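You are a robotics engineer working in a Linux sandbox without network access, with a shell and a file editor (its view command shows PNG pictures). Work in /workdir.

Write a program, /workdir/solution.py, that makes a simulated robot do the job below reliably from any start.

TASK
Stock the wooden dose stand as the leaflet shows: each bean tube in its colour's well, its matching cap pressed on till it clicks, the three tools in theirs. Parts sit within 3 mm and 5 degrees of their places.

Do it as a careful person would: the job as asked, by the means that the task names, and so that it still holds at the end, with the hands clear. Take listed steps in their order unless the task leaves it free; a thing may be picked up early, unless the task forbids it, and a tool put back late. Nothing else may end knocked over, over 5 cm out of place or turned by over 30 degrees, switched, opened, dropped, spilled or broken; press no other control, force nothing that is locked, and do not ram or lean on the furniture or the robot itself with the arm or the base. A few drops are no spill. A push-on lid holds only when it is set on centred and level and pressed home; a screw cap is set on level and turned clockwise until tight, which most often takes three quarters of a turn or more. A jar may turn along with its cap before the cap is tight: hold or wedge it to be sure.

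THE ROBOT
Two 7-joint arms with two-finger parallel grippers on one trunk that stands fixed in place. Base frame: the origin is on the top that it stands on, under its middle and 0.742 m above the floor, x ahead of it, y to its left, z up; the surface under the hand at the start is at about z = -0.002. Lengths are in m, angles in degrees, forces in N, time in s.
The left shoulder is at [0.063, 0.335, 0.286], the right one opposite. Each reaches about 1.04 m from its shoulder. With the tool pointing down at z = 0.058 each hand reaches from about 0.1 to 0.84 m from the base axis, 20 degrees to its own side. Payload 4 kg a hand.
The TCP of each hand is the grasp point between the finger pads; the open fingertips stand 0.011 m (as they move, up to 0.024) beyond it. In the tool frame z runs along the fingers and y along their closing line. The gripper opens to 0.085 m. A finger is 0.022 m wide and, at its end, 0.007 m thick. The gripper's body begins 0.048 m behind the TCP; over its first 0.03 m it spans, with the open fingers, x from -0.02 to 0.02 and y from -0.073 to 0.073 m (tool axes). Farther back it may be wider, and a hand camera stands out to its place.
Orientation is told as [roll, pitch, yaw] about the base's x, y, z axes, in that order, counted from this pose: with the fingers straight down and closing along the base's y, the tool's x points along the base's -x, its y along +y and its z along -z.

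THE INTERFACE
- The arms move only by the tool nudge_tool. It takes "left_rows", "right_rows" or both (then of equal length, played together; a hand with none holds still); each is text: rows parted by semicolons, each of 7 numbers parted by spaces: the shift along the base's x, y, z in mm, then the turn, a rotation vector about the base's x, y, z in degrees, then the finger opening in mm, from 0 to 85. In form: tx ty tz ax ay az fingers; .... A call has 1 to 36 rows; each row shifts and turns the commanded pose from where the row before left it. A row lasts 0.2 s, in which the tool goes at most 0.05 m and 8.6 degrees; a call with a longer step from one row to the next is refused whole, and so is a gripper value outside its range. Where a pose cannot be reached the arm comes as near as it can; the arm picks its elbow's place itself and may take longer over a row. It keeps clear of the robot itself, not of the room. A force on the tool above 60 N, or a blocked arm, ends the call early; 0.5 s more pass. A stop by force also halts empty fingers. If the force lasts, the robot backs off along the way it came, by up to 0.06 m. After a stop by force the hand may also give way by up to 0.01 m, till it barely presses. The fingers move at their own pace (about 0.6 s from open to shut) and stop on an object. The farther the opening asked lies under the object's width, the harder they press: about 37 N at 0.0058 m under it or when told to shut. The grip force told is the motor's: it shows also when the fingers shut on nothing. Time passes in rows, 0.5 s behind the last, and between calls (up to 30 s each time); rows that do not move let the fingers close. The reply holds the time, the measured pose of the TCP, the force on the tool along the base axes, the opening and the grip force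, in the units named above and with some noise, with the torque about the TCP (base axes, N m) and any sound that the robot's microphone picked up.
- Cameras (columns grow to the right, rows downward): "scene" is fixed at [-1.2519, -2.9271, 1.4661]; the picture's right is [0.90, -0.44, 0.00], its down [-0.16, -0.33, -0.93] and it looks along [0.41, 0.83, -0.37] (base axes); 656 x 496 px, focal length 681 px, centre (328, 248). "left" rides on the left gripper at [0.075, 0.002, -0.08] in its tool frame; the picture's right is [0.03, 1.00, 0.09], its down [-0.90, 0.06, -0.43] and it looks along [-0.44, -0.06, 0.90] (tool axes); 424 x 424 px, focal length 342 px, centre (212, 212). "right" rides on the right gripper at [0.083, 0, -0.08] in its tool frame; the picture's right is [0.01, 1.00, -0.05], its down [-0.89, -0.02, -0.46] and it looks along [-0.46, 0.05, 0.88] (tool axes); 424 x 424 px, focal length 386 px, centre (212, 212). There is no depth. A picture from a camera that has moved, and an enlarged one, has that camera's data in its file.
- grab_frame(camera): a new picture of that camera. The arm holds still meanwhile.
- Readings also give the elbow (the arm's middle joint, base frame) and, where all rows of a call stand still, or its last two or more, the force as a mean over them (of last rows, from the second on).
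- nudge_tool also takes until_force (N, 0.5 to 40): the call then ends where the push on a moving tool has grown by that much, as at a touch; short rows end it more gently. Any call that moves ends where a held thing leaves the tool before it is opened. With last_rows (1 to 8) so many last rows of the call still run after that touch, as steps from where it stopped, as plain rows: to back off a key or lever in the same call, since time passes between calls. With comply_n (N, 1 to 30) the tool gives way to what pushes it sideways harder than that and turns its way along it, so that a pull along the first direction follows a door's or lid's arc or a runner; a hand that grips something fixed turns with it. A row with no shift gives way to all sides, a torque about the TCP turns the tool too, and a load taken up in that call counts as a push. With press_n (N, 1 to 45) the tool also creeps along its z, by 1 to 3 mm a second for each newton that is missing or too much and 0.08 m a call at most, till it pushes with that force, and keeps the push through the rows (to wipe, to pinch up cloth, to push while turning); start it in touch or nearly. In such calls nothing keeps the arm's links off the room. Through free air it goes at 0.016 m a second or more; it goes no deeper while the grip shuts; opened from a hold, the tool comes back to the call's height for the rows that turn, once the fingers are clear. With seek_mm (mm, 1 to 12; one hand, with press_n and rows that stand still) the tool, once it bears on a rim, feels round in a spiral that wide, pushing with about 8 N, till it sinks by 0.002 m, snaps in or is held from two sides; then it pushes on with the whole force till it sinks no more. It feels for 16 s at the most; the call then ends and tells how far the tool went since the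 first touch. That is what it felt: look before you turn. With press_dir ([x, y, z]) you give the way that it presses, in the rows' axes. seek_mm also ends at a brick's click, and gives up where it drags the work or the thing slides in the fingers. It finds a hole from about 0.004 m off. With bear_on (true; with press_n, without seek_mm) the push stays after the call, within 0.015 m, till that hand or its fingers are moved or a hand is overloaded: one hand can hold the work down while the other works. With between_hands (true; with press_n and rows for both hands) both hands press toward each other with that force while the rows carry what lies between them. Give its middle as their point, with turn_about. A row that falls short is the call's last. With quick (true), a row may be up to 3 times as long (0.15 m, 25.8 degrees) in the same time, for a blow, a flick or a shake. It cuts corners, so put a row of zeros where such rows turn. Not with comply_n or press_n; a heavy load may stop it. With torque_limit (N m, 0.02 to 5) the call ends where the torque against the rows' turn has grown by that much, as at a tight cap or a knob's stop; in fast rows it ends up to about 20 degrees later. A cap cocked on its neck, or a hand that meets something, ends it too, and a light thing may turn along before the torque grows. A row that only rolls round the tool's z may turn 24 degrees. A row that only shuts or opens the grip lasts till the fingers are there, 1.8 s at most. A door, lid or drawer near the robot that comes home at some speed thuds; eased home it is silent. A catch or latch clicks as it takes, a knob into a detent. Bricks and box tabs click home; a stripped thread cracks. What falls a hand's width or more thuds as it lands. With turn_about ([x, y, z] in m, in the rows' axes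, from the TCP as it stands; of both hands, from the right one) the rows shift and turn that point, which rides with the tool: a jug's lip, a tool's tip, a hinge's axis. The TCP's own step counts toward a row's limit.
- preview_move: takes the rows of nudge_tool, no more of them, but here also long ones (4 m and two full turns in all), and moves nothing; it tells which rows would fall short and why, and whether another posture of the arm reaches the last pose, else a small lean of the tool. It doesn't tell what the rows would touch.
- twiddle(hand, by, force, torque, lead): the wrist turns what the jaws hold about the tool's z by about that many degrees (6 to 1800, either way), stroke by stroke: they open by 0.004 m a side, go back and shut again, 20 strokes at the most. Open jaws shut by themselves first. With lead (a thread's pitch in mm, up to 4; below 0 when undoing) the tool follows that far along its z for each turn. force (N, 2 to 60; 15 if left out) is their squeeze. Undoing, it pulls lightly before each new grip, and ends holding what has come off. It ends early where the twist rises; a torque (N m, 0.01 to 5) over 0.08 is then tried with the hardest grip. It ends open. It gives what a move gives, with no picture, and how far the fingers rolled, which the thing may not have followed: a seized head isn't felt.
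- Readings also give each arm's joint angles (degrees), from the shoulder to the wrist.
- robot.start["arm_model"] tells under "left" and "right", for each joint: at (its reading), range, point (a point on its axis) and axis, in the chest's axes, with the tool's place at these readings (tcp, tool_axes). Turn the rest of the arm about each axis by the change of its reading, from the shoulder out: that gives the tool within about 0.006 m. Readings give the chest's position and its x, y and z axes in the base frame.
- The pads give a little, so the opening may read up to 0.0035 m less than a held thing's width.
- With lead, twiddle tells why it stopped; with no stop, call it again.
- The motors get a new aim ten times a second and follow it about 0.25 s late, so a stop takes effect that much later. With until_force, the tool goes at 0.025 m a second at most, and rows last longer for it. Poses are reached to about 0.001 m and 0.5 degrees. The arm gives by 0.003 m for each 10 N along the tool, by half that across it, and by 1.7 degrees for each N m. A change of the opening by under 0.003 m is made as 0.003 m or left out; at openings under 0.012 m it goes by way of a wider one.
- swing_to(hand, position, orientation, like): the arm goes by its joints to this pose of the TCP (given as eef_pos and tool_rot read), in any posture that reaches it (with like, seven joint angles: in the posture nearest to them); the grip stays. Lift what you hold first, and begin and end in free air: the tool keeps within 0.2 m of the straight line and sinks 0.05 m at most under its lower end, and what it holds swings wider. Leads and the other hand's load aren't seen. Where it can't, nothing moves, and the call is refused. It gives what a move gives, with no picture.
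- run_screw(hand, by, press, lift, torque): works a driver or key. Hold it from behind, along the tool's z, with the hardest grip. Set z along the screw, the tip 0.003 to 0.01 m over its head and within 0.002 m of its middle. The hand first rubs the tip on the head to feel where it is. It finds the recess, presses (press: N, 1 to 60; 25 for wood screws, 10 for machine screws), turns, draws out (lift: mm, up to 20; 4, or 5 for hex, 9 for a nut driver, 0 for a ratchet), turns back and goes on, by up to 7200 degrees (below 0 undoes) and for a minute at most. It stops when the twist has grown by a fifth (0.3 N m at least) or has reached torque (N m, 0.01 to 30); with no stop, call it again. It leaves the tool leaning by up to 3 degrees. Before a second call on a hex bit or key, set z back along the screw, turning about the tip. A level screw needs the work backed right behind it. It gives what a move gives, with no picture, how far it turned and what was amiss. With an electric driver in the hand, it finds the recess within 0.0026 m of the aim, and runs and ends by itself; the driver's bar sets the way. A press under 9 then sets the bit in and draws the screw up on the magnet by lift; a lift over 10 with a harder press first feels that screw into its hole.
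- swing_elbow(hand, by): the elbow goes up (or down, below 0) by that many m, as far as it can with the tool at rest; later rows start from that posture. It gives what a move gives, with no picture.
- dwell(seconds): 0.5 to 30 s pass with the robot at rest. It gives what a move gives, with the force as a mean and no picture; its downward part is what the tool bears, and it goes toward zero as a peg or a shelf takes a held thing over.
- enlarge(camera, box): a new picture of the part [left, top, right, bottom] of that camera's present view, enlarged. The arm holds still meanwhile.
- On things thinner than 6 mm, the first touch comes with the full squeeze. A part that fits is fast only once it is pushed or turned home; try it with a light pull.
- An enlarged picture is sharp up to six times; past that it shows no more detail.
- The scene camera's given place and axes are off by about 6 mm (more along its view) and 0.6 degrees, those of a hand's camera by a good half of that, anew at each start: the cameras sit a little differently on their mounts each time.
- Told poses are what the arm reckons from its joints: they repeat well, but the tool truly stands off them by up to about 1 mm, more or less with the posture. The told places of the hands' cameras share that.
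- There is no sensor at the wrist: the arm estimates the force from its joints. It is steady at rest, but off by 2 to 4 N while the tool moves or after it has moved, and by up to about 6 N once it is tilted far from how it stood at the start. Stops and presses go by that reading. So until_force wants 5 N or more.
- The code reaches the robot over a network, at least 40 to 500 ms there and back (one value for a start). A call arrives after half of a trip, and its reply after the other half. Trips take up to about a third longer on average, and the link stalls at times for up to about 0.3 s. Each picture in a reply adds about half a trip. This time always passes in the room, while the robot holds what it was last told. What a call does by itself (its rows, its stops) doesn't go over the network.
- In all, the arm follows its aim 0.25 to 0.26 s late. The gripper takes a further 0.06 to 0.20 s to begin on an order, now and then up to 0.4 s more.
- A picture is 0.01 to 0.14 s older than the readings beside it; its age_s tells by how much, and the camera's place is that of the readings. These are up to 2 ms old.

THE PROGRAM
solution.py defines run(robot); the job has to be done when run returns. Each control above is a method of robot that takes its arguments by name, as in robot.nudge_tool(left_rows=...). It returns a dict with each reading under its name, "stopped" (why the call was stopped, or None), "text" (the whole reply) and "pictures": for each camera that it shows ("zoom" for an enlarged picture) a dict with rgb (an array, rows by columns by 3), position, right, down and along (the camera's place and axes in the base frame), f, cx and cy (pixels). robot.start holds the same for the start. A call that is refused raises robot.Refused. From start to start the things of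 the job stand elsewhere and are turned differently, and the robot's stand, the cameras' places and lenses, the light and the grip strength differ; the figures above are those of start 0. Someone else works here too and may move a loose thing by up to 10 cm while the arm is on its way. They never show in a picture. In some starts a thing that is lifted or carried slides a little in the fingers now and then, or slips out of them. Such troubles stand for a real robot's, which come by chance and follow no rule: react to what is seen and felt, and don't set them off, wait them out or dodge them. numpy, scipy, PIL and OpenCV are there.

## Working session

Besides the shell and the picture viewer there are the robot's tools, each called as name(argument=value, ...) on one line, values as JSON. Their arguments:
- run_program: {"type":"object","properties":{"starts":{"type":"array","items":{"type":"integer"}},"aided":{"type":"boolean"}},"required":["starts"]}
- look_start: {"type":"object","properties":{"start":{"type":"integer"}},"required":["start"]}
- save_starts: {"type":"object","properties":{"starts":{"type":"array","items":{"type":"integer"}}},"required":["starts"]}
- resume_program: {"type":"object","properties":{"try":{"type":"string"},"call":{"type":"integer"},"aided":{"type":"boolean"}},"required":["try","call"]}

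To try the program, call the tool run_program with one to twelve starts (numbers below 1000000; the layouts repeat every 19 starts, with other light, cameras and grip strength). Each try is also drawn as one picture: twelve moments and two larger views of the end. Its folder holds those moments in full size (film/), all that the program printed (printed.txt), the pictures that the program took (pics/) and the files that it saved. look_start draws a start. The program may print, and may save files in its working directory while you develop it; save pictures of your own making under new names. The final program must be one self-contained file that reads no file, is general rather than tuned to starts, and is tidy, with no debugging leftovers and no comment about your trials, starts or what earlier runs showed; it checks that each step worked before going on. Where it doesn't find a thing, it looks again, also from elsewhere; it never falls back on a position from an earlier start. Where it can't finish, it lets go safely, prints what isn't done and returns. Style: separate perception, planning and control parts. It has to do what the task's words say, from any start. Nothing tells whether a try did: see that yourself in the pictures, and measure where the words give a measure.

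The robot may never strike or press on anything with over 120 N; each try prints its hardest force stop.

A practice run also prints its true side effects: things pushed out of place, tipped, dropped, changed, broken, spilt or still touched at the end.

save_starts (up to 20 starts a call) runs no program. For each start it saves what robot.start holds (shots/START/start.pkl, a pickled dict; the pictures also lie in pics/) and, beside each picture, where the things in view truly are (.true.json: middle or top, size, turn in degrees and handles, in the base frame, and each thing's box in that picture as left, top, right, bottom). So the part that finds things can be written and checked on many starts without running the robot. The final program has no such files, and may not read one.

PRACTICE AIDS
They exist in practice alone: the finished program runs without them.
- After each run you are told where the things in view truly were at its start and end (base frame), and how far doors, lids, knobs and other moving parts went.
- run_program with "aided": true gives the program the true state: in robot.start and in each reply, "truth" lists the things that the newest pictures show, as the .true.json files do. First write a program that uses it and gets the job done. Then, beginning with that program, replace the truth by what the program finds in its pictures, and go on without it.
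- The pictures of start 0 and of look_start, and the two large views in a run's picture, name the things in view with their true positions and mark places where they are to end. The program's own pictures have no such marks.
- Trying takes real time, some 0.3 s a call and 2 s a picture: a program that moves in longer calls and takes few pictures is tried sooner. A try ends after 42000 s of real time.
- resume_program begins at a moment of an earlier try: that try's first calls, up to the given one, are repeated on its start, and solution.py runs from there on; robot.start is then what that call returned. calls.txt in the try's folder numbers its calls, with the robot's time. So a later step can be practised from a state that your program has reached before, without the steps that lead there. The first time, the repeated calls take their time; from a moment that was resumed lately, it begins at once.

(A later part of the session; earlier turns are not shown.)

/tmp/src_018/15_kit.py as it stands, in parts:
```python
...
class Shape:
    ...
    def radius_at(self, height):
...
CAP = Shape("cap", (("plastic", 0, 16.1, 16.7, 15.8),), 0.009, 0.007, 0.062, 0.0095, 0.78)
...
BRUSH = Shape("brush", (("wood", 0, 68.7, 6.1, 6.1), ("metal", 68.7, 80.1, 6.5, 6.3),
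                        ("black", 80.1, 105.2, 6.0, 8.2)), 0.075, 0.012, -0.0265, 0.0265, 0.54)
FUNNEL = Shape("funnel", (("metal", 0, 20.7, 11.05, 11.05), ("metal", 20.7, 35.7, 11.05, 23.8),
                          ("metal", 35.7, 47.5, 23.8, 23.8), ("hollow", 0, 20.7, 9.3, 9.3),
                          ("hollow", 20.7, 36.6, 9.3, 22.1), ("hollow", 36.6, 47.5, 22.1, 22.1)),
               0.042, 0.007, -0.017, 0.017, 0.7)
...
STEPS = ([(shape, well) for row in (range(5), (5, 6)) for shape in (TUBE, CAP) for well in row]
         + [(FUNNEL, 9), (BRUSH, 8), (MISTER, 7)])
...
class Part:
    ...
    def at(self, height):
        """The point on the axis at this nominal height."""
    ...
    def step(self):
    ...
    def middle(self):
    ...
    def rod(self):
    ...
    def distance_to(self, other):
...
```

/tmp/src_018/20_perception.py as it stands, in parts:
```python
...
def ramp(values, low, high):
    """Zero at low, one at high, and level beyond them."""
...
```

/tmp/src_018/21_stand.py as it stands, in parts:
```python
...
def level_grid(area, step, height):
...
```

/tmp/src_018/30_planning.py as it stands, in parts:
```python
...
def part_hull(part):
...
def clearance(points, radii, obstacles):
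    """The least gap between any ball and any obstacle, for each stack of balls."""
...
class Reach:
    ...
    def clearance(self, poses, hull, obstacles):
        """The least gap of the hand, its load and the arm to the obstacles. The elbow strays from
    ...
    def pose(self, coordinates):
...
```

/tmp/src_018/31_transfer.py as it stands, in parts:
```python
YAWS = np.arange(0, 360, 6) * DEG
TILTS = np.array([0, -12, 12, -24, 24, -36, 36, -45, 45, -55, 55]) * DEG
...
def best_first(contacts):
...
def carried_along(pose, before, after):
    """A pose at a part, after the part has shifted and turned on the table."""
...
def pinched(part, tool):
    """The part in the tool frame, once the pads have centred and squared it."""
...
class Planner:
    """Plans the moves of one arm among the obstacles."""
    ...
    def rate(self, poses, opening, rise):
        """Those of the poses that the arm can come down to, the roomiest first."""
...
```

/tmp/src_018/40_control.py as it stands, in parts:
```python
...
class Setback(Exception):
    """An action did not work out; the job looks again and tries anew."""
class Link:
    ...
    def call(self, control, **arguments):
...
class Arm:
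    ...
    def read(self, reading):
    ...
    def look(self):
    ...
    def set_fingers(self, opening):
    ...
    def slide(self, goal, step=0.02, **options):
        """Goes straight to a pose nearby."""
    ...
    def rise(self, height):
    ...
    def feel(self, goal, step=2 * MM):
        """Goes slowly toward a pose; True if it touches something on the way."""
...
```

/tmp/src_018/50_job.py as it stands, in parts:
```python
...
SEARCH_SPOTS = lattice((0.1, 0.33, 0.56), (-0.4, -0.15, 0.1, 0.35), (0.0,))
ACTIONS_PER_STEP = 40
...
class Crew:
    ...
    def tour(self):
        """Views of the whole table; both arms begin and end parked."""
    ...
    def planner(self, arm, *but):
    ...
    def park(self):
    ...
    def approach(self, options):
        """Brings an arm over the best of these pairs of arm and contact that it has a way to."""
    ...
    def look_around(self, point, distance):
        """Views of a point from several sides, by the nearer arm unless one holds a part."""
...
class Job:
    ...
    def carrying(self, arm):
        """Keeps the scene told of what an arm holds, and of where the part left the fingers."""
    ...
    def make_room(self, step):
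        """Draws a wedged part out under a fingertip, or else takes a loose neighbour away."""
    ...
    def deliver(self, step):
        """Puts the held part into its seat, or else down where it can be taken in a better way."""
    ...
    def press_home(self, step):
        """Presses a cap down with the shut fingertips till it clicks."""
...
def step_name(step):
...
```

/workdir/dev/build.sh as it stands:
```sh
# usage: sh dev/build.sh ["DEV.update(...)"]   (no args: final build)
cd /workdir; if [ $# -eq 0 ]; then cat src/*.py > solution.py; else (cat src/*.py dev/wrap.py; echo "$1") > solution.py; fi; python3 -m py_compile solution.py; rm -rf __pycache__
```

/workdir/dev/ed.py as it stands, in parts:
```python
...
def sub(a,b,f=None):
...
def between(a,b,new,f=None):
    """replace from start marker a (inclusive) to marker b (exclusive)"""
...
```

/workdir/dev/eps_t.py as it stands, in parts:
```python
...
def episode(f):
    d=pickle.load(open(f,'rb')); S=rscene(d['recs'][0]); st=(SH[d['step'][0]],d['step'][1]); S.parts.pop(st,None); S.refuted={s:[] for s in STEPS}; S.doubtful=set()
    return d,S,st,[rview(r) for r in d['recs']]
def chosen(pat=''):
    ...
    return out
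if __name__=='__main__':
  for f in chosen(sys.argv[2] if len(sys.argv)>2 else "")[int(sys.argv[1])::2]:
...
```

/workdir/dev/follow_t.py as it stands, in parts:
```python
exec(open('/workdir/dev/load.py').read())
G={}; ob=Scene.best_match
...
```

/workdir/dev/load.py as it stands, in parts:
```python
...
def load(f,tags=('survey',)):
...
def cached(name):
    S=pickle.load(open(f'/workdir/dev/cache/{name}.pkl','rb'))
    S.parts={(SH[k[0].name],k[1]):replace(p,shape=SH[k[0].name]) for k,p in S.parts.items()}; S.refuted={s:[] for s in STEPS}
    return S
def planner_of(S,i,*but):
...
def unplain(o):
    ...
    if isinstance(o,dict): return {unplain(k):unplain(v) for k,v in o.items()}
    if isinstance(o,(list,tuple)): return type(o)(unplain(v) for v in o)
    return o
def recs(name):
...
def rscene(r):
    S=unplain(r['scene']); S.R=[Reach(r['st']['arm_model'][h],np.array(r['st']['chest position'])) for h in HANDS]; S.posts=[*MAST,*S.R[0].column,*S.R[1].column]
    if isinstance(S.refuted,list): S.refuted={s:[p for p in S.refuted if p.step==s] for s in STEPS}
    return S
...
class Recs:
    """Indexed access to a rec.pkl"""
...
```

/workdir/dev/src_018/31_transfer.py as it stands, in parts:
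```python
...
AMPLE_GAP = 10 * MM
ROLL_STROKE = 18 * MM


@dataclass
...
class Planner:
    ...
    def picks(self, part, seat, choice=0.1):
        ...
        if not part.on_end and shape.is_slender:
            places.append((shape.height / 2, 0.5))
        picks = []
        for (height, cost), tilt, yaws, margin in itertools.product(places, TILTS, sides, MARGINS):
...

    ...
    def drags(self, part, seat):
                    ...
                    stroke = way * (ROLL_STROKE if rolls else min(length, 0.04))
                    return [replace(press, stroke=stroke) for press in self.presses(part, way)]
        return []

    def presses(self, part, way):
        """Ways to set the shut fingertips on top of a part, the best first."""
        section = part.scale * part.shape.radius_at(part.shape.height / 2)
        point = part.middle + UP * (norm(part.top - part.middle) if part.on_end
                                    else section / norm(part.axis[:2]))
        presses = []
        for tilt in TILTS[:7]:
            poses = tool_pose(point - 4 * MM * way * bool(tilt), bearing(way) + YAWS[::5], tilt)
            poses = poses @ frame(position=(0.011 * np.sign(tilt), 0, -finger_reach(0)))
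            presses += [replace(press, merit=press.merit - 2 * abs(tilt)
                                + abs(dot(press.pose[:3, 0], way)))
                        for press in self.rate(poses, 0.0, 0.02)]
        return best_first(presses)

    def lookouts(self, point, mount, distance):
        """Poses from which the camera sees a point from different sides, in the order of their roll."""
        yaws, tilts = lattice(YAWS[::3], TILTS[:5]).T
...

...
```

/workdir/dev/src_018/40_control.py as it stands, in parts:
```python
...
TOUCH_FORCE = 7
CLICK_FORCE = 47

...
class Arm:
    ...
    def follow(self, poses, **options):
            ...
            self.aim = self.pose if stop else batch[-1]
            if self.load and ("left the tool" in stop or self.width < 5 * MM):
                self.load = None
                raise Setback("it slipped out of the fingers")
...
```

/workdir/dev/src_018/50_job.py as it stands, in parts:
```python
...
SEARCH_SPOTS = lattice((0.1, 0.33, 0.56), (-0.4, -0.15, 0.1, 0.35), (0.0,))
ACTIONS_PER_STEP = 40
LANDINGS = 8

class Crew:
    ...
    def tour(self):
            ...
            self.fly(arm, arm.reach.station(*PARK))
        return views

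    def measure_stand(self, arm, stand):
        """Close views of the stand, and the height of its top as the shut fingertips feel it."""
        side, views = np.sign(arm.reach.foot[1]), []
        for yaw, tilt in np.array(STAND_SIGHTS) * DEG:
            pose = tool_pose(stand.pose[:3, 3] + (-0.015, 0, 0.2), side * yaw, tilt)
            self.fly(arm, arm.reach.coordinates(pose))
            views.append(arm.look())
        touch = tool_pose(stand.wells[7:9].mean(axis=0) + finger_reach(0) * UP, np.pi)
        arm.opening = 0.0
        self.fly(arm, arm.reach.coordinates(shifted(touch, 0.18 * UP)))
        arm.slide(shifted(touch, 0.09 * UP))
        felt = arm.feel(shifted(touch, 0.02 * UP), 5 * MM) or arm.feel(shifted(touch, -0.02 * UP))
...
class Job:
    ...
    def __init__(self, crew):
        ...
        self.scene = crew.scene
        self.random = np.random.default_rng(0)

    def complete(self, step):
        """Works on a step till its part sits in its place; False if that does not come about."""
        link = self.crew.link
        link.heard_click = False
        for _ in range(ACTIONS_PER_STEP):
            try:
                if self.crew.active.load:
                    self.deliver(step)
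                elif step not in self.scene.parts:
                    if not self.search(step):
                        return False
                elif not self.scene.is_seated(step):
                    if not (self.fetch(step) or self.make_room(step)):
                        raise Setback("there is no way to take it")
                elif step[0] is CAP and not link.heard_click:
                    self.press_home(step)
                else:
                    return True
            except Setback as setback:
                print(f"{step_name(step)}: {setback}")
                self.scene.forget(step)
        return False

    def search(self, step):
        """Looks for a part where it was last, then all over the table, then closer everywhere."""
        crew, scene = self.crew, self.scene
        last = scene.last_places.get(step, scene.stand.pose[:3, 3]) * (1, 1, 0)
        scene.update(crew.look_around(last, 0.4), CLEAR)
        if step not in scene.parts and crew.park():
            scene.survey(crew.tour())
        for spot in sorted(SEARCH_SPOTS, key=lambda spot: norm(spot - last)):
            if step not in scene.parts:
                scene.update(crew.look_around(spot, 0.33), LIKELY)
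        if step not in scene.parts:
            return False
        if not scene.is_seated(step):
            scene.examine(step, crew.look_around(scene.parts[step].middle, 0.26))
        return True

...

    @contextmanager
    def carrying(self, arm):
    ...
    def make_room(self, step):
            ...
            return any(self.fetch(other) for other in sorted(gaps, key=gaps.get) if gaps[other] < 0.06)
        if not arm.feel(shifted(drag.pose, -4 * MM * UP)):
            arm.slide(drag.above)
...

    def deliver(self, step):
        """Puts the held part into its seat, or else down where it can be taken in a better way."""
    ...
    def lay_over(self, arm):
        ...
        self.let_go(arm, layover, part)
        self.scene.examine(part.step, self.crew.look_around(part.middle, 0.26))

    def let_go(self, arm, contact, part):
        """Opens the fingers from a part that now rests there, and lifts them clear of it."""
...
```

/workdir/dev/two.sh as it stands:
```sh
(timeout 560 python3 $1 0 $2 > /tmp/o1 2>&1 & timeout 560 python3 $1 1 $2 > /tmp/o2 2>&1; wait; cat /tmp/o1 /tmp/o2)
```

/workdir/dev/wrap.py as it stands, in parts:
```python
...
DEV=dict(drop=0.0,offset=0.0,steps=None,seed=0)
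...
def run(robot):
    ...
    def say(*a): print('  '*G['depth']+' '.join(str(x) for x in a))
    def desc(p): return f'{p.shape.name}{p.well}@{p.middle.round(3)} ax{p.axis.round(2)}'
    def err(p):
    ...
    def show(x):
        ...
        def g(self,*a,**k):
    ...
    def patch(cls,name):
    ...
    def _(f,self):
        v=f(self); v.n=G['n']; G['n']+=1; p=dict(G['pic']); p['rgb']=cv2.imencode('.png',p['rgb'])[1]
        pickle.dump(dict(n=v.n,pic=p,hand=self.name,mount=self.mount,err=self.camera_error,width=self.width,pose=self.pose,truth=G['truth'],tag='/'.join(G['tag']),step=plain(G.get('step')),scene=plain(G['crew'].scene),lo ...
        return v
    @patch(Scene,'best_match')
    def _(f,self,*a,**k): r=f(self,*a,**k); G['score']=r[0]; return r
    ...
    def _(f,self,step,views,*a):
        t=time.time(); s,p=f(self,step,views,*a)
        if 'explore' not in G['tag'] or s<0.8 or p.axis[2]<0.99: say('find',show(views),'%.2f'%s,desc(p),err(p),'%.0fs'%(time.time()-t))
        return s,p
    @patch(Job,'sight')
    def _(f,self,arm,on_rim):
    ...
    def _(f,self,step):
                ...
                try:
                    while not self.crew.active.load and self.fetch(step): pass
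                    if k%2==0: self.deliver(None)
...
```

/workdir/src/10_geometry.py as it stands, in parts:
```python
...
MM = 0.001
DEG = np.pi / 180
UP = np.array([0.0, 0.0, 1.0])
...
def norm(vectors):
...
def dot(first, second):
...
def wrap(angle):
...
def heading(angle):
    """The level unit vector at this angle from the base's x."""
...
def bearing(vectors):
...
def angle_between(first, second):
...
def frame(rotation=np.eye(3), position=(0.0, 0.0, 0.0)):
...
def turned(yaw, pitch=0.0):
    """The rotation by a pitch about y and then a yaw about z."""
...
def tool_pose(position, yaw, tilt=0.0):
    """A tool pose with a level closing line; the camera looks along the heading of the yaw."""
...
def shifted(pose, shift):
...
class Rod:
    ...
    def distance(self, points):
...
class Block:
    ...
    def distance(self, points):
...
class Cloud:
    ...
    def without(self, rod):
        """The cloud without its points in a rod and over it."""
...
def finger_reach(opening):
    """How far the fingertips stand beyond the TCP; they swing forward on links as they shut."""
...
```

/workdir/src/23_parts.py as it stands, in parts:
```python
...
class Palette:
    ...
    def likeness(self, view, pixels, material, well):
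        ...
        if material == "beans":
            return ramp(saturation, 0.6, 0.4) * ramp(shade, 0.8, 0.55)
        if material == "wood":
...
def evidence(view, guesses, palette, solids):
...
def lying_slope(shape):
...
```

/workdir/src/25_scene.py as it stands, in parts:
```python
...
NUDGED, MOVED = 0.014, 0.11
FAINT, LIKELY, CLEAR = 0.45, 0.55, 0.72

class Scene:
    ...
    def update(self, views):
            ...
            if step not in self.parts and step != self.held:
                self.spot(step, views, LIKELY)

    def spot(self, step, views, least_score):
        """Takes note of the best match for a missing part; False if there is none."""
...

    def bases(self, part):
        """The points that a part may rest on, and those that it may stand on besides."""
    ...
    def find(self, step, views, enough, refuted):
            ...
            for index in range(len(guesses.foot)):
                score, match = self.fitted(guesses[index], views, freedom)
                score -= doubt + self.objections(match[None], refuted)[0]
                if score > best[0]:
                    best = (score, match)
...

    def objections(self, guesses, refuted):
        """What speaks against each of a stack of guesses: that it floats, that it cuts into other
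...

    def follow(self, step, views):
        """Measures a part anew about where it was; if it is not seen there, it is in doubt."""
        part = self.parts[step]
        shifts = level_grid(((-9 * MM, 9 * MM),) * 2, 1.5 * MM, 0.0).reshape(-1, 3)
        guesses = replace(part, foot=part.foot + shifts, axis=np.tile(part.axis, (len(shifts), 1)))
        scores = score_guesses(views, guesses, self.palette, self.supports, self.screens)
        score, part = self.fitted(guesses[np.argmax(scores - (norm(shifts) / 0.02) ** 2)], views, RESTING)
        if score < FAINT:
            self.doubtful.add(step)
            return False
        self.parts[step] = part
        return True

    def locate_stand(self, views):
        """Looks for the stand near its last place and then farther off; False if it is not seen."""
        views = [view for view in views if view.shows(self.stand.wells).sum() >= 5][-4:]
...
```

View /workdir/dev/s.png

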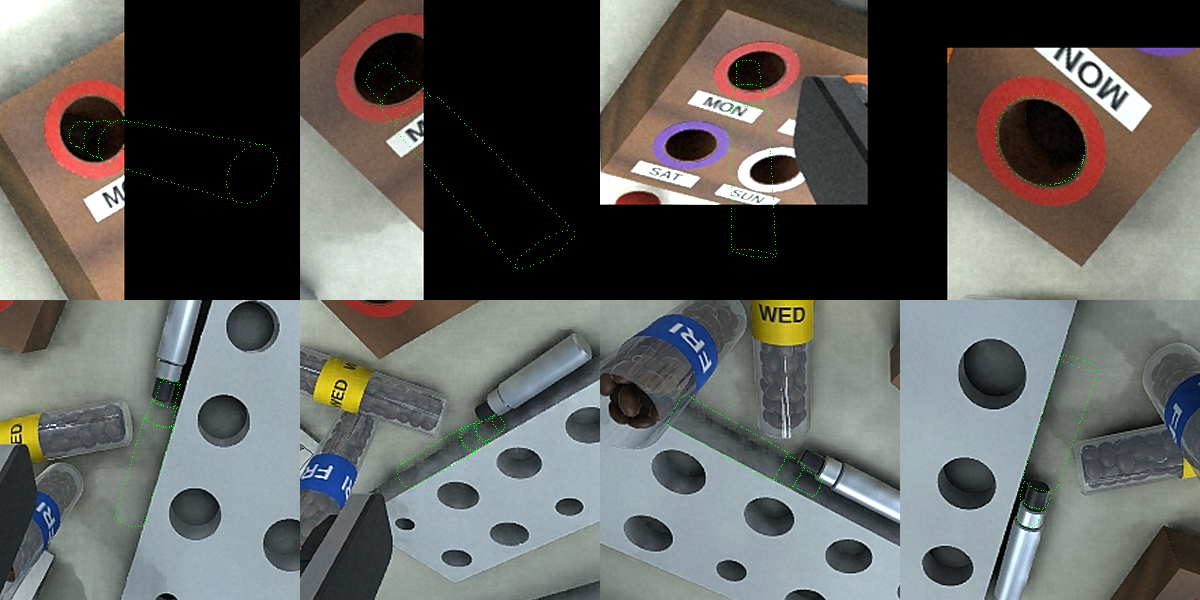

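```bash
cd /workdir && cat > /tmp/e.py <<'E'
exec(open('/workdir/dev/ed.py').read())
sub('FAINT, LIKELY, CLEAR = 0.45, 0.55, 0.72','FAINT, LIKELY, CLEAR = 0.45, 0.6, 0.72')
sub('''                self.spot(step, views, LIKELY)
''','''                self.spot(step, views)
''')
between('    def spot(self','    def bases(self','''    def spot(self, step, views):
        """Takes note of the best match for a missing part, if there is any."""
        score, part = self.find(step, views, CLEAR, self.refuted[step])
        if score >= FAINT:
            self.parts[step] = part
            if score < CLEAR or angle_between(part.axis, UP) > 5 * DEG:
                self.doubtful.add(step)

    def examine(self, step, views):
        """Finds out how a part lies, in close views of where it is thought to be. If they do not
        show it, it is missing, and a later match at that place will count for less."""
        self.doubtful.discard(step)
        if len(views) < 2:
            return True
        part = self.parts.pop(step)
        score, match = max(self.find(step, views, np.inf, []), self.judge(part, views, LEANING, 0.15, []),
                           key=lambda found: found[0])
        if score < LIKELY:
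            self.last_places[step] = part.middle
            self.refuted[step].append(part)
            return False
        if norm(match.middle - part.middle) > 0.05:
            self.doubtful.add(step)
        self.parts[step] = right_way_round(match, views) if part.shape is CAP else match
        self.clutter = [cloud.without(match.rod) for cloud in self.clutter]
        return True

''')
sub('''                score, match = self.fitted(guesses[index], views, freedom)
                score -= doubt + self.objections(match[None], refuted)[0]
''','''                score, match = self.judge(guesses[index], views, freedom, doubt, refuted)
''')
sub('''    def objections(self''','''    def judge(self, guess, views, freedom, doubt, refuted):
        score, part = self.fitted(guess, views, freedom)
        return score - doubt - self.objections(part[None], refuted)[0], part

    def objections(self''')
between('    def follow(self, step, views):','    def locate_stand','''    def follow(self, step, views):
        """Measures a part anew; False if it is not seen about where it was, and so is in doubt."""
        part = self.parts[step]
        shifts = level_grid(((-9 * MM, 9 * MM),) * 2, 1.5 * MM, 0.0).reshape(-1, 3)
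        guesses = replace(part, foot=part.foot + shifts, axis=np.tile(part.axis, (len(shifts), 1)))
        scores = score_guesses(views, guesses, self.palette, self.supports, self.screens)
        guess = guesses[np.argmax(scores - (norm(shifts) / 0.02) ** 2)]
        score, match = self.fitted(guess, views, RESTING)
        if score < FAINT or match.distance_to(part) > 4.5 * MM:
            self.doubtful.add(step)
            return False
        self.parts[step] = match
        return True

''')
sub('''ACTIONS_PER_STEP = 40
''','''ACTIONS_PER_STEP = 60
SETBACKS_PER_STEP = 9
''')
sub('CLICK_FORCE = 47','CLICK_FORCE = 50')
sub('''        return views


class Job''','''        return views

    def scan(self, point):
        """Groups of views: around a point, then of the whole table, then of it piece by piece."""
        point = point * (1, 1, 0)
        yield self.look_around(point, 0.4)
        if self.park():
            yield self.tour()
        for spot in sorted(SEARCH_SPOTS, key=lambda spot: norm(spot - point)):
            yield self.look_around(spot, 0.33)


class Job''')
between('''        self.random = np.random.default_rng(0)

    def complete''','    @contextmanager','''        self.random = np.random.default_rng(0)
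        self.setbacks = 0

    def complete(self, step):
        """Works on a step till its part sits in its place; False if that does not come about."""
        link, scene = self.crew.link, self.scene
        link.heard_click, self.setbacks = False, 0
        for _ in range(ACTIONS_PER_STEP):
            try:
                if self.crew.active.load:
                    self.deliver(step)
                elif scene.doubtful:
                    self.examine(min(scene.doubtful, key=STEPS.index))
                elif step not in scene.parts:
                    if not self.search(step):
                        break
                elif not scene.is_seated(step):
                    if not (self.fetch(step) or self.make_room(step)):
                        raise Setback("there is no way to take it")
                elif step[0] is CAP and not link.heard_click:
                    self.press_home(step)
                else:
                    return True
            except Setback as setback:
                print(f"{step_name(step)}: {setback}")
                scene.doubtful |= {step} & scene.parts.keys()
                self.setbacks += 1
                if self.setbacks == SETBACKS_PER_STEP:
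                    break
        return False

    def examine(self, step):
        return self.scene.examine(step, self.crew.look_around(self.scene.parts[step].middle, 0.26))

    def search(self, step):
        """Looks for a missing part, and closely at whatever may be it; False if it is nowhere."""
        scene = self.scene
        for views in self.crew.scan(scene.last_places.get(step, scene.stand.pose[:3, 3])):
            scene.update(views)
            for _ in range(3):
                if step in scene.parts:
                    if self.examine(step):
                        return True
                    scene.spot(step, views)
        return step in scene.parts

    def options(self, plan, step):
        """What a planner's method offers for a part, by either arm. After setbacks chance has a
        say, so that the same mistake is not made over and over."""
        part, seat = self.scene.parts[step], self.scene.stand.seat(*step)
        spread = 0.1 * np.clip(self.setbacks - 1, 0, 3)
        return [(arm, replace(contact, merit=self.random.normal(contact.merit, spread)))
                for arm in self.crew.arms for contact in plan(self.crew.planner(arm, step), part, seat)]

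    def fetch(self, step):
        """Takes a part up; False if there is no way to it."""
        pick = self.crew.approach(self.options(Planner.picks, step))
        if pick is None:
            return False
        arm = self.crew.active
        try:
            self.pinch(arm, self.scene.parts[step], pick)
        except Setback:
            arm.set_fingers(pick.opening)
            arm.slide(pick.above)
            raise
        with self.carrying(arm):
            arm.rise(pick.rise)
        return True

    def pinch(self, arm, planned, pick):
        """Comes down on a part and shuts the fingers on it, with a look before each of the two."""
        def aim():
            if not self.scene.follow(planned.step, [arm.look()]):
                raise Setback("it is not where it was")
            return carried_along(pick.pose, planned, self.scene.parts[planned.step])

        goal = aim()
        arm.slide(shifted(goal, pick.rise * UP))
        if arm.feel(goal, 5 * MM) and arm.pose[2, 3] > goal[2, 3] + 2 * MM:
            raise Setback("the hand met something on its way down")
        arm.slide(aim())
        arm.set_fingers(0.0)
        if not planned.radius < arm.width < 2 * planned.radius + 3 * MM:
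            raise Setback("the fingers did not close on it")
        arm.load = pinched(self.scene.parts[planned.step], arm.pose)

''')
between('''        if not arm.feel(shifted(drag.pose, -4 * MM * UP)):''','    def deliver','''        if not arm.feel(shifted(drag.pose, -0.01 * UP)):
            arm.slide(drag.above)
            raise Setback("the fingertips did not find it")
        arm.rise(-2.5 * MM)
        arm.slide(shifted(arm.aim, drag.stroke), 3 * MM)
        arm.rise(0.05)
        self.scene.parts[step] = replace(part, foot=part.foot + drag.stroke / 2)
        self.scene.doubtful.add(step)
        return True

''')
sub('''        self.scene.examine(part.step, self.crew.look_around(part.middle, 0.26))

    def let_go''','''        self.scene.doubtful.add(part.step)

    def let_go''')
E
python3 /tmp/e.py; cat dev/follow_t.py; sed -i 's/    return S\ndef rtrue/XX/' dev/load.py; python3 - <<'E'
s=open('/workdir/dev/load.py').read()
s=s.replace("    if isinstance(S.refuted,list)","    S.doubtful=set()\n    if isinstance(S.refuted,list)").replace("S.refuted={s:[] for s in STEPS}\n    return S","S.refuted={s:[] for s in STEPS}; S.doubtful=set()\n    return S")
open('/workdir/dev/load.py','w').write(s)
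E
```

```text
exec(open('/workdir/dev/load.py').read())
G={}; ob=Scene.best_match
def bm(self,*a): r=ob(self,*a); G['s']=r[0]; G['p']=r[1]; return r
Scene.best_match=bm
rng=np.random.default_rng(0); E={}
for f in sorted(glob.glob(f'/workdir/runs/{sys.argv[2]}/rec.pkl')):
    R=recs(f)[:140]
    for a,r in list(zip(R,R[1:])):
        if r['load'] or r['tag'].split('/')[-1] not in ('fetch','insert'): continue
        st=unplain(r['step']); 
        if (st[0] is TUBE)!=int(sys.argv[1]): continue
        S=rscene(r); v=rview(r); p=S.parts[st]; t=rtrue(r,p)
        if not t or norm(t['centre']-p.middle)>0.006: continue
        kind='after' if r['tag'].endswith('insert') else 'down' if a['tag']==r['tag'] and r['pose'][2,3]<a['pose'][2,3]-0.02 else 'hover'
        S.follow(st,[v]); s=G['s']; e=norm((G['p'].middle-t['centre'])[:2])/MM if G['p'] else 99; fs=[]
        for k in range(2):
            q=replace(p,foot=p.foot+rng.uniform(0.025,0.04)*heading(rng.uniform(0,7))); S.parts[st]=q; S.follow(st,[v]); fs.append(G['s'])
        E.setdefault((st[0].name+'w'*(st[1]==6),kind),[]).append((s,e,max(fs)))
        if s<0.55 or e>2: print(f[-19:-8],r['n'],st[0].name,st[1],kind,'%.2f %.1f'%(s,e))
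for k,e in sorted(E.items()): e=np.array(e); print(k,len(e),'true min %.2f med %.2f  err med %.1f max %.1f  false max %.2f'%(e[:,0].min(),np.median(e[:,0]),np.median(e[:,1]),e[:,1].max(),e[:,2].max()))
```

```bash
cd /workdir && cat > /tmp/e.py <<'E'
exec(open('/workdir/dev/ed.py').read())
sub('''            if self.load and ("left the tool" in stop or self.width < 5 * MM):
''','''            if "left the tool" in stop:
                self.link.call("dwell", seconds=1)
            if self.load and self.width < 5 * MM:
''')
f='/workdir/dev/follow_t.py'
s=open(f).read().replace('best_match','fitted').replace("S.follow(st,[v]); s=G['s'];","S.follow(st,[v]); s=G['s']; su,w=np.array(evidence(v,G['p'][None],S.palette,S.solids(st)))[:,:,0]; cu=(su/(w+1e-6));").replace("S.parts[st]=q; S.follow(st,[v]); fs.append(G['s'])","S.parts[st]=q; S.follow(st,[v]); fs.append(G['s']*(G['p'].distance_to(q)<0.0045))").replace("'%.2f %.1f'%(s,e))","'%.2f %.1f'%(s,e),cu.round(2))").replace("s<0.55 or e>2","s<0.62 or e>2.5").replace("R=recs(f)[:140]","R=Recs(f.split('/')[-2].replace('start',''))[:140]")
open(f,'w').write(s)
E
python3 /tmp/e.py; sh dev/two.sh dev/follow_t.py '01[68]*'
```

```text
('brush', 'after') 2 true min 0.77 med 0.79  err med 0.6 max 0.7  false max 0.00
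('brush', 'down') 5 true min 1.08 med 1.30  err med 0.8 max 1.5  false max 0.00
('brush', 'hover') 5 true min 1.19 med 1.26  err med 1.0 max 1.2  false max 0.00
('cap', 'after') 21 true min 0.87 med 0.94  err med 0.5 max 1.3  false max 0.11
('cap', 'down') 26 true min 0.91 med 1.04  err med 0.7 max 1.9  false max 0.11
('cap', 'hover') 28 true min 1.00 med 1.09  err med 0.6 max 1.6  false max 0.06
('capw', 'after') 2 true min 0.81 med 0.85  err med 0.7 max 0.7  false max 0.16
('capw', 'down') 3 true min 0.78 med 0.83  err med 0.6 max 1.2  false max 0.09
('capw', 'hover') 3 true min 0.90 med 0.92  err med 0.7 max 1.3  false max 0.12
('funnel', 'after') 3 true min 1.08 med 1.13  err med 0.5 max 0.7  false max 0.08
('funnel', 'down') 5 true min 0.88 med 1.00  err med 0.6 max 1.3  false max 0.07
('funnel', 'hover') 7 true min 0.97 med 1.08  err med 0.6 max 1.4  false max 0.11
('mister', 'after') 1 true min 1.18 med 1.18  err med 0.1 max 0.1  false max 0.53
('mister', 'down') 4 true min 1.05 med 1.16  err med 0.8 max 1.0  false max 0.15
('mister', 'hover') 5 true min 1.07 med 1.27  err med 0.5 max 0.6  false max 0.12
016_start21 92 tube 6 down 0.35 1.0 [0.59 0.79 0.42]
018_start48 107 tube 0 after 0.00 0.1 [0.69 1.   0.71]
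('tube', 'after') 24 true min 0.00 med 0.97  err med 0.7 max 1.4  false max 0.13
('tube', 'down') 31 true min 0.85 med 1.05  err med 0.9 max 1.9  false max 0.24
('tube', 'hover') 31 true min 0.83 med 1.07  err med 0.7 max 1.7  false max 0.15
('tubew', 'after') 3 true min 0.80 med 1.05  err med 0.4 max 0.9  false max 0.26
('tubew', 'down') 3 true min 0.35 med 0.99  err med 0.7 max 1.0  false max 0.29
('tubew', 'hover') 4 true min 0.78 med 0.97  err med 0.8 max 1.1  false max 0.30
```

```bash
cd /workdir && cat > /tmp/e.py <<'E'
exec(open('/workdir/dev/ed.py').read())
sub('ramp(shade, 0.8, 0.55)','ramp(shade, 0.92, 0.62)')
E
python3 /tmp/e.py; cat dev/scene_t.py; sh dev/two.sh dev/scene_t.py | cut -c1-250
```

```text
exec(open('/workdir/dev/load.py').read())
TP=pickle.load(open('/workdir/dev/true.pkl','rb')); ims=[]
of=Scene.find
def find(self,step,views):
    t0=time.time(); s,p=of(self,step,views); t=TP[f].get((step[0].name,step[1]),p.foot); e=norm(p.foot-t)/MM
    if s<0.8 or e>2 or p.axis[2]<0.99 or time.time()-t0>6: print('   ',step[0].name,step[1],'%.2f err %.1f az %.2f %.0fs'%(s,e,p.axis[2],time.time()-t0))
    return s,p
Scene.find=find
for f in LITE[int(sys.argv[1])::2]:
    d,V=lite(f); s=d['stand']; t0=time.time()
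    R=[Reach(d['start']['arm_model'][h],np.array(d['start']['chest position'])) for h in HANDS]
    S=Scene([v for v in V if v.eye[2]>0.4],s,[*MAST,*R[0].column,*R[1].column]); t1=time.time(); S.survey(V)
    print(f[-10:],len(S.parts),'%.0f+%.0fs'%(t1-t0,time.time()-t1),[b.pose[:2,3].round(3) for b in S.leaflets[1:]],S.holder[0].pose[:2,3].round(3),flush=True)
    m=mosaic([v for v in V if v.eye[2]>0.4],s.table_height)*1.2
    for b in S.leaflets[1:]: dots(m,mpx(b.pose[:3,3]),(255,0,0),3)
    ims.append(m[30:300,400:])
save(ims,8,f'/tmp/m{sys.argv[1]}.png',gain=1)
25_scene.py:74 < 25_scene.py:70 < 25_scene.py:59 < scene_t.py:12 TypeError('find() takes 3 positional arguments but 5 were given')
25_scene.py:74 < 25_scene.py:70 < 25_scene.py:59 < scene_t.py:12 TypeError('find() takes 3 positional arguments but 5 were given')
```

```bash
cd /workdir && sed -i 's/def find(self,step,views):/def find(self,step,views,*a):/; s/of(self,step,views)/of(self,step,views,*a)/; s/time.time()-t0>6/time.time()-t0>9/' dev/scene_t.py; sh dev/two.sh dev/scene_t.py | cut -c1-250
```

```text
/009_0.pkl 17 4+38s [array([ 0.496, -0.017])] [0.365 0.201]
009_12.pkl 17 4+30s [array([ 0.442, -0.039])] [0.359 0.183]
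    tube 3 0.88 err 2.2 az 1.00 1s
    tube 5 0.79 err 2.0 az 1.00 1s
    tube 6 0.97 err 2.5 az 1.00 2s
    funnel 9 0.97 err 2.4 az 1.00 2s
009_16.pkl 17 4+34s [array([ 0.474, -0.046])] [0.388 0.231]
/009_5.pkl 17 3+30s [array([0.504, 0.   ])] [0.385 0.307]
/013_0.pkl 17 3+30s [array([ 0.496, -0.017])] [0.363 0.201]
014_21.pkl 17 3+27s [array([0.473, 0.025])] [0.33  0.238]
014_32.pkl 17 3+26s [array([ 0.488, -0.009])] [0.368 0.248]
014_34.pkl 17 3+22s [array([ 0.44 , -0.008])] [0.35  0.284]
009_11.pkl 17 4+35s [array([ 0.504, -0.062])] [0.418 0.283]
009_14.pkl 17 4+33s [array([ 0.545, -0.029])] [0.445 0.224]
/009_4.pkl 17 4+36s [array([0.498, 0.009])] [0.371 0.308]
/009_6.pkl 17 3+32s [array([0.517, 0.096])] [0.389 0.361]
014_20.pkl 17 3+30s [array([0.532, 0.   ])] [0.393 0.305]
    cap 2 1.12 err 2.1 az 1.00 1s
    cap 6 0.84 err 2.9 az 1.00 2s
014_28.pkl 17 3+26s [array([0.468, 0.02 ])] [0.342 0.27 ]
014_33.pkl 17 3+26s [] [0.443 0.226]
```

```bash
cd /workdir && ls dev/cache | tr '\n' ' '; cat > dev/restsim.py <<'E'
exec(open('/workdir/dev/load.py').read())
import collections
names=sorted(os.path.basename(f)[:-4] for f in glob.glob('/workdir/dev/cache/*.pkl'))
def case(seed):
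    rng=np.random.default_rng(seed); S=cached(names[seed%len(names)]); k=rng.integers(17); st=STEPS[k]
    for s in STEPS[:k]: S.parts[s]=S.stand.seat(*s)
    p=S.parts.pop(st); seat=S.stand.seat(*st); sh=st[0]; obs=S.obstacles()
    gap=lambda q:clearance(np.vstack([part_hull(q).centres,q.middle]),0,obs)
    while 1:
        m=p.foot+(seat.foot-p.foot)*max(rng.uniform(-0.3,1),0)+rng.normal(0,0.04,3); m[2]=S.floor
        for b in S.supports:
            if b.distance(m+0.005*UP)<0: m[2]=b.pose[2,3]
        att=rng.choice(['up','down','lie']) if sh is CAP else rng.choice(['down','lie','lie']) if sh is FUNNEL else 'lie'
        sl=lying_slope(sh); yaw=rng.uniform(0,7)
        ax={'up':UP,'down':-UP,'lie':turned(yaw,np.pi/2-sl)[:,2]}[att]
        q=replace(p,axis=ax,foot=m-ax*sh.height/2*p.scale); q=replace(q,foot=q.foot+(m[2]+0.0003-part_hull(q).centres[:,2].min())*UP)
        if gap(q)<0 or m[0]<0: continue
        if att=='lie' and sh is not FUNNEL:
            for _ in range(int(rng.exponential(0.02 if sh is BRUSH else 0.07)/0.002)):
                r=replace(q,foot=q.foot+0.002*heading(yaw+np.pi/2))
                if gap(r)<0 or r.middle[0]<0 or (m[2]>S.floor and clearance((r.middle*(1,1,0)+(m[2]-0.002)*UP)[None],0,S.supports)>0): break
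                q=r
        S.parts[st]=q
        return S,q,seat,att,m[2]>S.floor
def first(S,q,seat,plan):
    opts=sorted([(c.merit,i,n,c) for i in (0,1) for n,c in enumerate(plan(planner_of(S,i,q.step),q,seat))],key=lambda o:-o[0])
    return opts[0] if opts else None
if __name__=='__main__':
    C=collections.Counter(); t0=time.time(); seeds=[int(x) for x in sys.argv[2].split(',')] if len(sys.argv)>2 else range(2000)
    for seed in seeds[int(sys.argv[1])::2]:
        if time.time()-t0>400: break
        S,q,seat,att,on=case(seed); o=first(S,q,seat,Planner.picks); kind='pick'
        if not o: o=first(S,q,seat,Planner.drags); kind='drag'
        if not o:
            loose=[s for s,n in S.parts.items() if s!=q.step and not S.is_seated(s) and q.rod.distance(part_hull(n).centres).min()<0.06]
            for s in loose: S.parts.pop(s)
            o=loose and (first(S,q,seat,Planner.picks) or first(S,q,seat,Planner.drags)); kind='clear' if o else 'NONE'
        C[q.shape.name,kind]+=1
        if not o:
            obs=S.obstacles(q.step); g=[b.distance(part_hull(q).centres).min() for b in obs]; j=int(np.argmin(g))
            nm='stand' if j==0 else 'holder' if j==1 else 'leaflet' if obs[j] in S.leaflets else 'post' if obs[j] in S.posts else type(obs[j]).__name__
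            print(seed,q.shape.name,att,'on' if on else '',q.middle.round(2),'yaw %.0f'%(bearing(q.axis)/DEG),nm,'%.0f'%(g[j]/MM),flush=True)
    print(sorted(C.items()))
E
sh dev/two.sh dev/restsim.py
```

```text
009_0.pkl 009_11.pkl 009_12.pkl 009_14.pkl 009_16.pkl 009_4.pkl 009_5.pkl 009_6.pkl 013_0.pkl 014_20.pkl 014_21.pkl 014_28.pkl 014_32.pkl 014_33.pkl 014_34.pkl 10 cap lie  [ 0.12 -0.37  0.01] yaw 55 post 0
18 brush lie  [0.45 0.09 0.01] yaw 126 stand 1
86 mister lie on [0.26 0.03 0.04] yaw 59 Rod 0
208 brush lie on [ 0.39 -0.    0.05] yaw -101 stand 0
216 mister lie  [0.4  0.18 0.01] yaw 142 stand 1
230 tube lie  [0.15 0.46 0.01] yaw 11 Block 2
286 cap down on [0.34 0.08 0.04] yaw -180 stand 0
438 brush lie  [0.45 0.1  0.01] yaw 128 stand 1
476 cap down on [ 0.3  -0.03  0.04] yaw -180 stand 0
484 mister lie on [ 0.3  -0.03  0.05] yaw -89 stand 0
492 mister lie on [ 0.32 -0.02  0.05] yaw -81 stand 0
542 mister lie on [0.22 0.02 0.04] yaw -92 stand 0
550 mister lie on [0.24 0.01 0.05] yaw -35 stand 0
[(('brush', 'NONE'), 3), (('brush', 'drag'), 2), (('brush', 'pick'), 11), (('cap', 'NONE'), 3), (('cap', 'drag'), 10), (('cap', 'pick'), 127), (('funnel', 'drag'), 5), (('funnel', 'pick'), 14), (('mister', 'NONE'), 6), (('mister', 'drag'), 3), (('mister', 'pick'), 7), (('tube', 'NONE'), 1), (('tube', 'clear'), 1), (('tube', 'drag'), 16), (('tube', 'pick'), 108)]
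29 brush lie  [0.54 0.24 0.01] yaw 30 leaflet 9
93 mister lie on [ 0.36 -0.01  0.05] yaw 15 stand 0
161 mister lie  [0.3  0.16 0.  ] yaw 178 stand 1
169 brush lie  [0.38 0.06 0.  ] yaw 82 stand 1
175 cap lie on [0.29 0.1  0.05] yaw -137 stand 0
249 cap lie  [ 0.37 -0.32  0.01] yaw 180 Cloud 5
429 tube lie on [0.36 0.11 0.05] yaw -26 stand 0
433 tube lie  [0.41 0.15 0.01] yaw 11 holder 0
461 mister lie  [0.31 0.16 0.  ] yaw -171 stand 2
579 mister lie on [0.33 0.04 0.04] yaw -147 stand 0
617 tube lie  [0.12 0.3  0.01] yaw 40 post 0
683 mister lie on [ 0.31 -0.03  0.05] yaw -46 stand 0
[(('brush', 'NONE'), 2), (('brush', 'drag'), 1), (('brush', 'pick'), 20), (('cap', 'NONE'), 2), (('cap', 'drag'), 14), (('cap', 'pick'), 127), (('funnel', 'drag'), 1), (('funnel', 'pick'), 16), (('mister', 'NONE'), 5), (('mister', 'drag'), 3), (('mister', 'pick'), 23), (('tube', 'NONE'), 3), (('tube', 'clear'), 2), (('tube', 'drag'), 32), (('tube', 'pick'), 119)]
```

```bash
cd /workdir && cat > /tmp/e.py <<'E'
exec(open('/workdir/dev/ed.py').read())
sub('''            places.append((shape.height / 2, 0.5))
''','''            places += zip(shape.height * SPINE, (0.5, 1.5, 1.5))
''')
sub('''ROLL_STROKE = 18 * MM
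''','''ROLL_STROKE = 18 * MM
SPINE = np.array([0.5, 0.12, 0.88])
''')
between('    def presses(self, part, way):','    def lookouts','''    def presses(self, part, way):
        """Ways to set the shut fingertips on top of a part, the best first."""
        shape, presses = part.shape, []
        shares = SPINE if shape.is_slender and not part.on_end else SPINE[:1]
        for share, tilt in itertools.product(shares, TILTS[:9]):
            section = part.scale * shape.radius_at(share * shape.height)
            point = part.at(share * shape.height) + UP * (
                norm(part.top - part.middle) if part.on_end else section / norm(part.axis[:2]))
            poses = tool_pose(point - 0.3 * section * way * bool(tilt), bearing(way) + YAWS[::5], tilt)
            poses = poses @ frame(position=(0.011 * np.sign(tilt), 0, -finger_reach(0)))
            cost = 2 * abs(tilt) + 2 * abs(share - 0.5)
            presses += [replace(press, merit=press.merit - cost + abs(dot(press.pose[:3, 0], way)))
                        for press in self.rate(poses, 0.0, 0.02)]
        return best_first(presses)

''')
sub('''                    return [replace(press, stroke=stroke) for press in self.presses(part, way)]
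        return []
''','''                    drags = [replace(press, stroke=stroke) for press in self.presses(part, way)
                             if self.rate(shifted(press.pose[None], stroke), 0.0, 0.05)]
                    if drags:
                        return drags
        return []
''')
E
python3 /tmp/e.py; time sh dev/two.sh dev/restsim.py 10,18,86,208,216,230,286,438,476,484,492,542,550,29,93,161,169,175,249,429,433,461,579,617,683
```

```text
476 cap down on [ 0.3  -0.03  0.04] yaw -180 stand 0
492 mister lie on [ 0.32 -0.02  0.05] yaw -81 stand 0
169 brush lie  [0.38 0.06 0.  ] yaw 82 stand 1
683 mister lie on [ 0.31 -0.03  0.05] yaw -46 stand 0
[(('brush', 'NONE'), 1), (('cap', 'NONE'), 1), (('cap', 'drag'), 3), (('mister', 'NONE'), 2), (('mister', 'drag'), 1), (('mister', 'pick'), 4), (('tube', 'pick'), 1)]
208 brush lie on [ 0.39 -0.    0.05] yaw -101 stand 0
484 mister lie on [ 0.3  -0.03  0.05] yaw -89 stand 0
542 mister lie on [0.22 0.02 0.04] yaw -92 stand 0
29 brush lie  [0.54 0.24 0.01] yaw 30 leaflet 9
161 mister lie  [0.3  0.16 0.  ] yaw 178 stand 1
175 cap lie on [0.29 0.1  0.05] yaw -137 stand 0
[(('brush', 'NONE'), 2), (('brush', 'pick'), 2), (('cap', 'NONE'), 1), (('mister', 'NONE'), 3), (('mister', 'drag'), 1), (('tube', 'drag'), 2), (('tube', 'pick'), 1)]
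real	3m42.811s
user	5m39.784s
sys	0m16.137s
```

```bash
cd /workdir && tail -qn1 runs/01[678]*/log.txt; cat > /tmp/e.py <<'E'
exec(open('/workdir/dev/ed.py').read())
f='/workdir/dev/wrap.py'
sub("@patch(Scene,'best_match')","@patch(Scene,'fitted')",f)
sub("        v=f(self); v.n=G['n']","        if time.time()-T0>DEV.get('limit',3000): raise KeyboardInterrupt('dev limit')\n        v=f(self); v.n=G['n']",f)
sub("    @patch(Job,'sight')","""    @patch(Scene,'examine')
    def _(f,self,step,views):
        G['tag'].append('quiet'); r=f(self,step,views); G['tag'].pop(); p=self.parts.get(step)
        say('examine',show(step),show(views),r,'%.2f'%G.get('fs',0),*((desc(p),err(p)) if p else ())); return r
    @patch(Job,'sight')""",f)
sub("        if 'explore' not in G['tag'] or s<0.8","        G['fs']=s\n        if 'quiet' in G['tag']: pass\n        elif 'explore' not in G['tag'] or s<0.8",f)
sub("                    while not self.crew.active.load and self.fetch(step): pass","                    self.fetch(step)",f)
sub("    if isinstance(o,(list,tuple)): return","    if isinstance(o,(list,tuple,set)): return",f)
sub("    if isinstance(o,(list,tuple)): return","    if isinstance(o,(list,tuple,set)): return",'/workdir/dev/load.py')
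E
python3 /tmp/e.py; cat dev/sm.py; sh dev/build.sh "DEV.update(drop=.25,limit=3300)"
```

```text
END calls 794 pics 112 cpu 64 real 933 MB 479
END calls 2624 pics 462 cpu 195 real 2650 MB 479
END calls 1065 pics 147 cpu 71 real 1595 MB 479
END calls 800 pics 114 cpu 70 real 837 MB 478
END calls 798 pics 114 cpu 99 real 1031 MB 485
END calls 815 pics 114 cpu 71 real 875 MB 479
END calls 811 pics 114 cpu 74 real 882 MB 479
END calls 2313 pics 408 cpu 641 real 2902 MB 490
END calls 8824 pics 1575 cpu 2172 real 10708 MB 479
END calls 3063 pics 547 cpu 668 real 3544 MB 479
END calls 1709 pics 250 cpu 242 real 1999 MB 479
import sys,re,glob
# usage: sm.py run_glob [max lines per step] [step filter]
N=int(sys.argv[2]) if len(sys.argv)>2 else 0
for f in sorted(glob.glob(f'/workdir/runs/{sys.argv[1]}/log.txt')):
    s=open(f).read(); B=re.split(r'\n(?=complete |finish )',s); print('##',f.split('/')[-2],' | '.join(s.strip().split('\n')[-2:]))
    out=[]
    for b in B:
        name=b.split()[1] if b.startswith('complete') else b.split()[0]
        flags=[f'{k}{b.count(k) if b.count(k)>1 else ""}' for k in ('SLID','SEEK','slipped','DEVDROP','search','make_room','lay_over','tour','blocked','Traceback','not click','not seen','not where','met some','not close','no way','stand v','refused','reach','above 60') if k in b and not (k=='tour' and name=='explore' and b.count(k)==1)]
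        if flags: out.append(name+':'+','.join(flags))
        if N and (len(sys.argv)>3 and name in sys.argv[3:] or len(sys.argv)<=3 and ('search' in b or 'Traceback' in b)):
            L=[re.sub(r' t=\S+','',re.sub(r'\s+',' ',l)).replace('[ ','[').replace(' ]',']').replace('true-seen','e').strip()[:150] for l in b.split('\n') if not re.search(r'drift|-> *$|insert -> False|went since',l)]
            L=[l for i,l in enumerate(L) if i==0 or l!=L[i-1]]
            print(' / '.join(L[:N]))
    print('  '+'  '.join(out))
```

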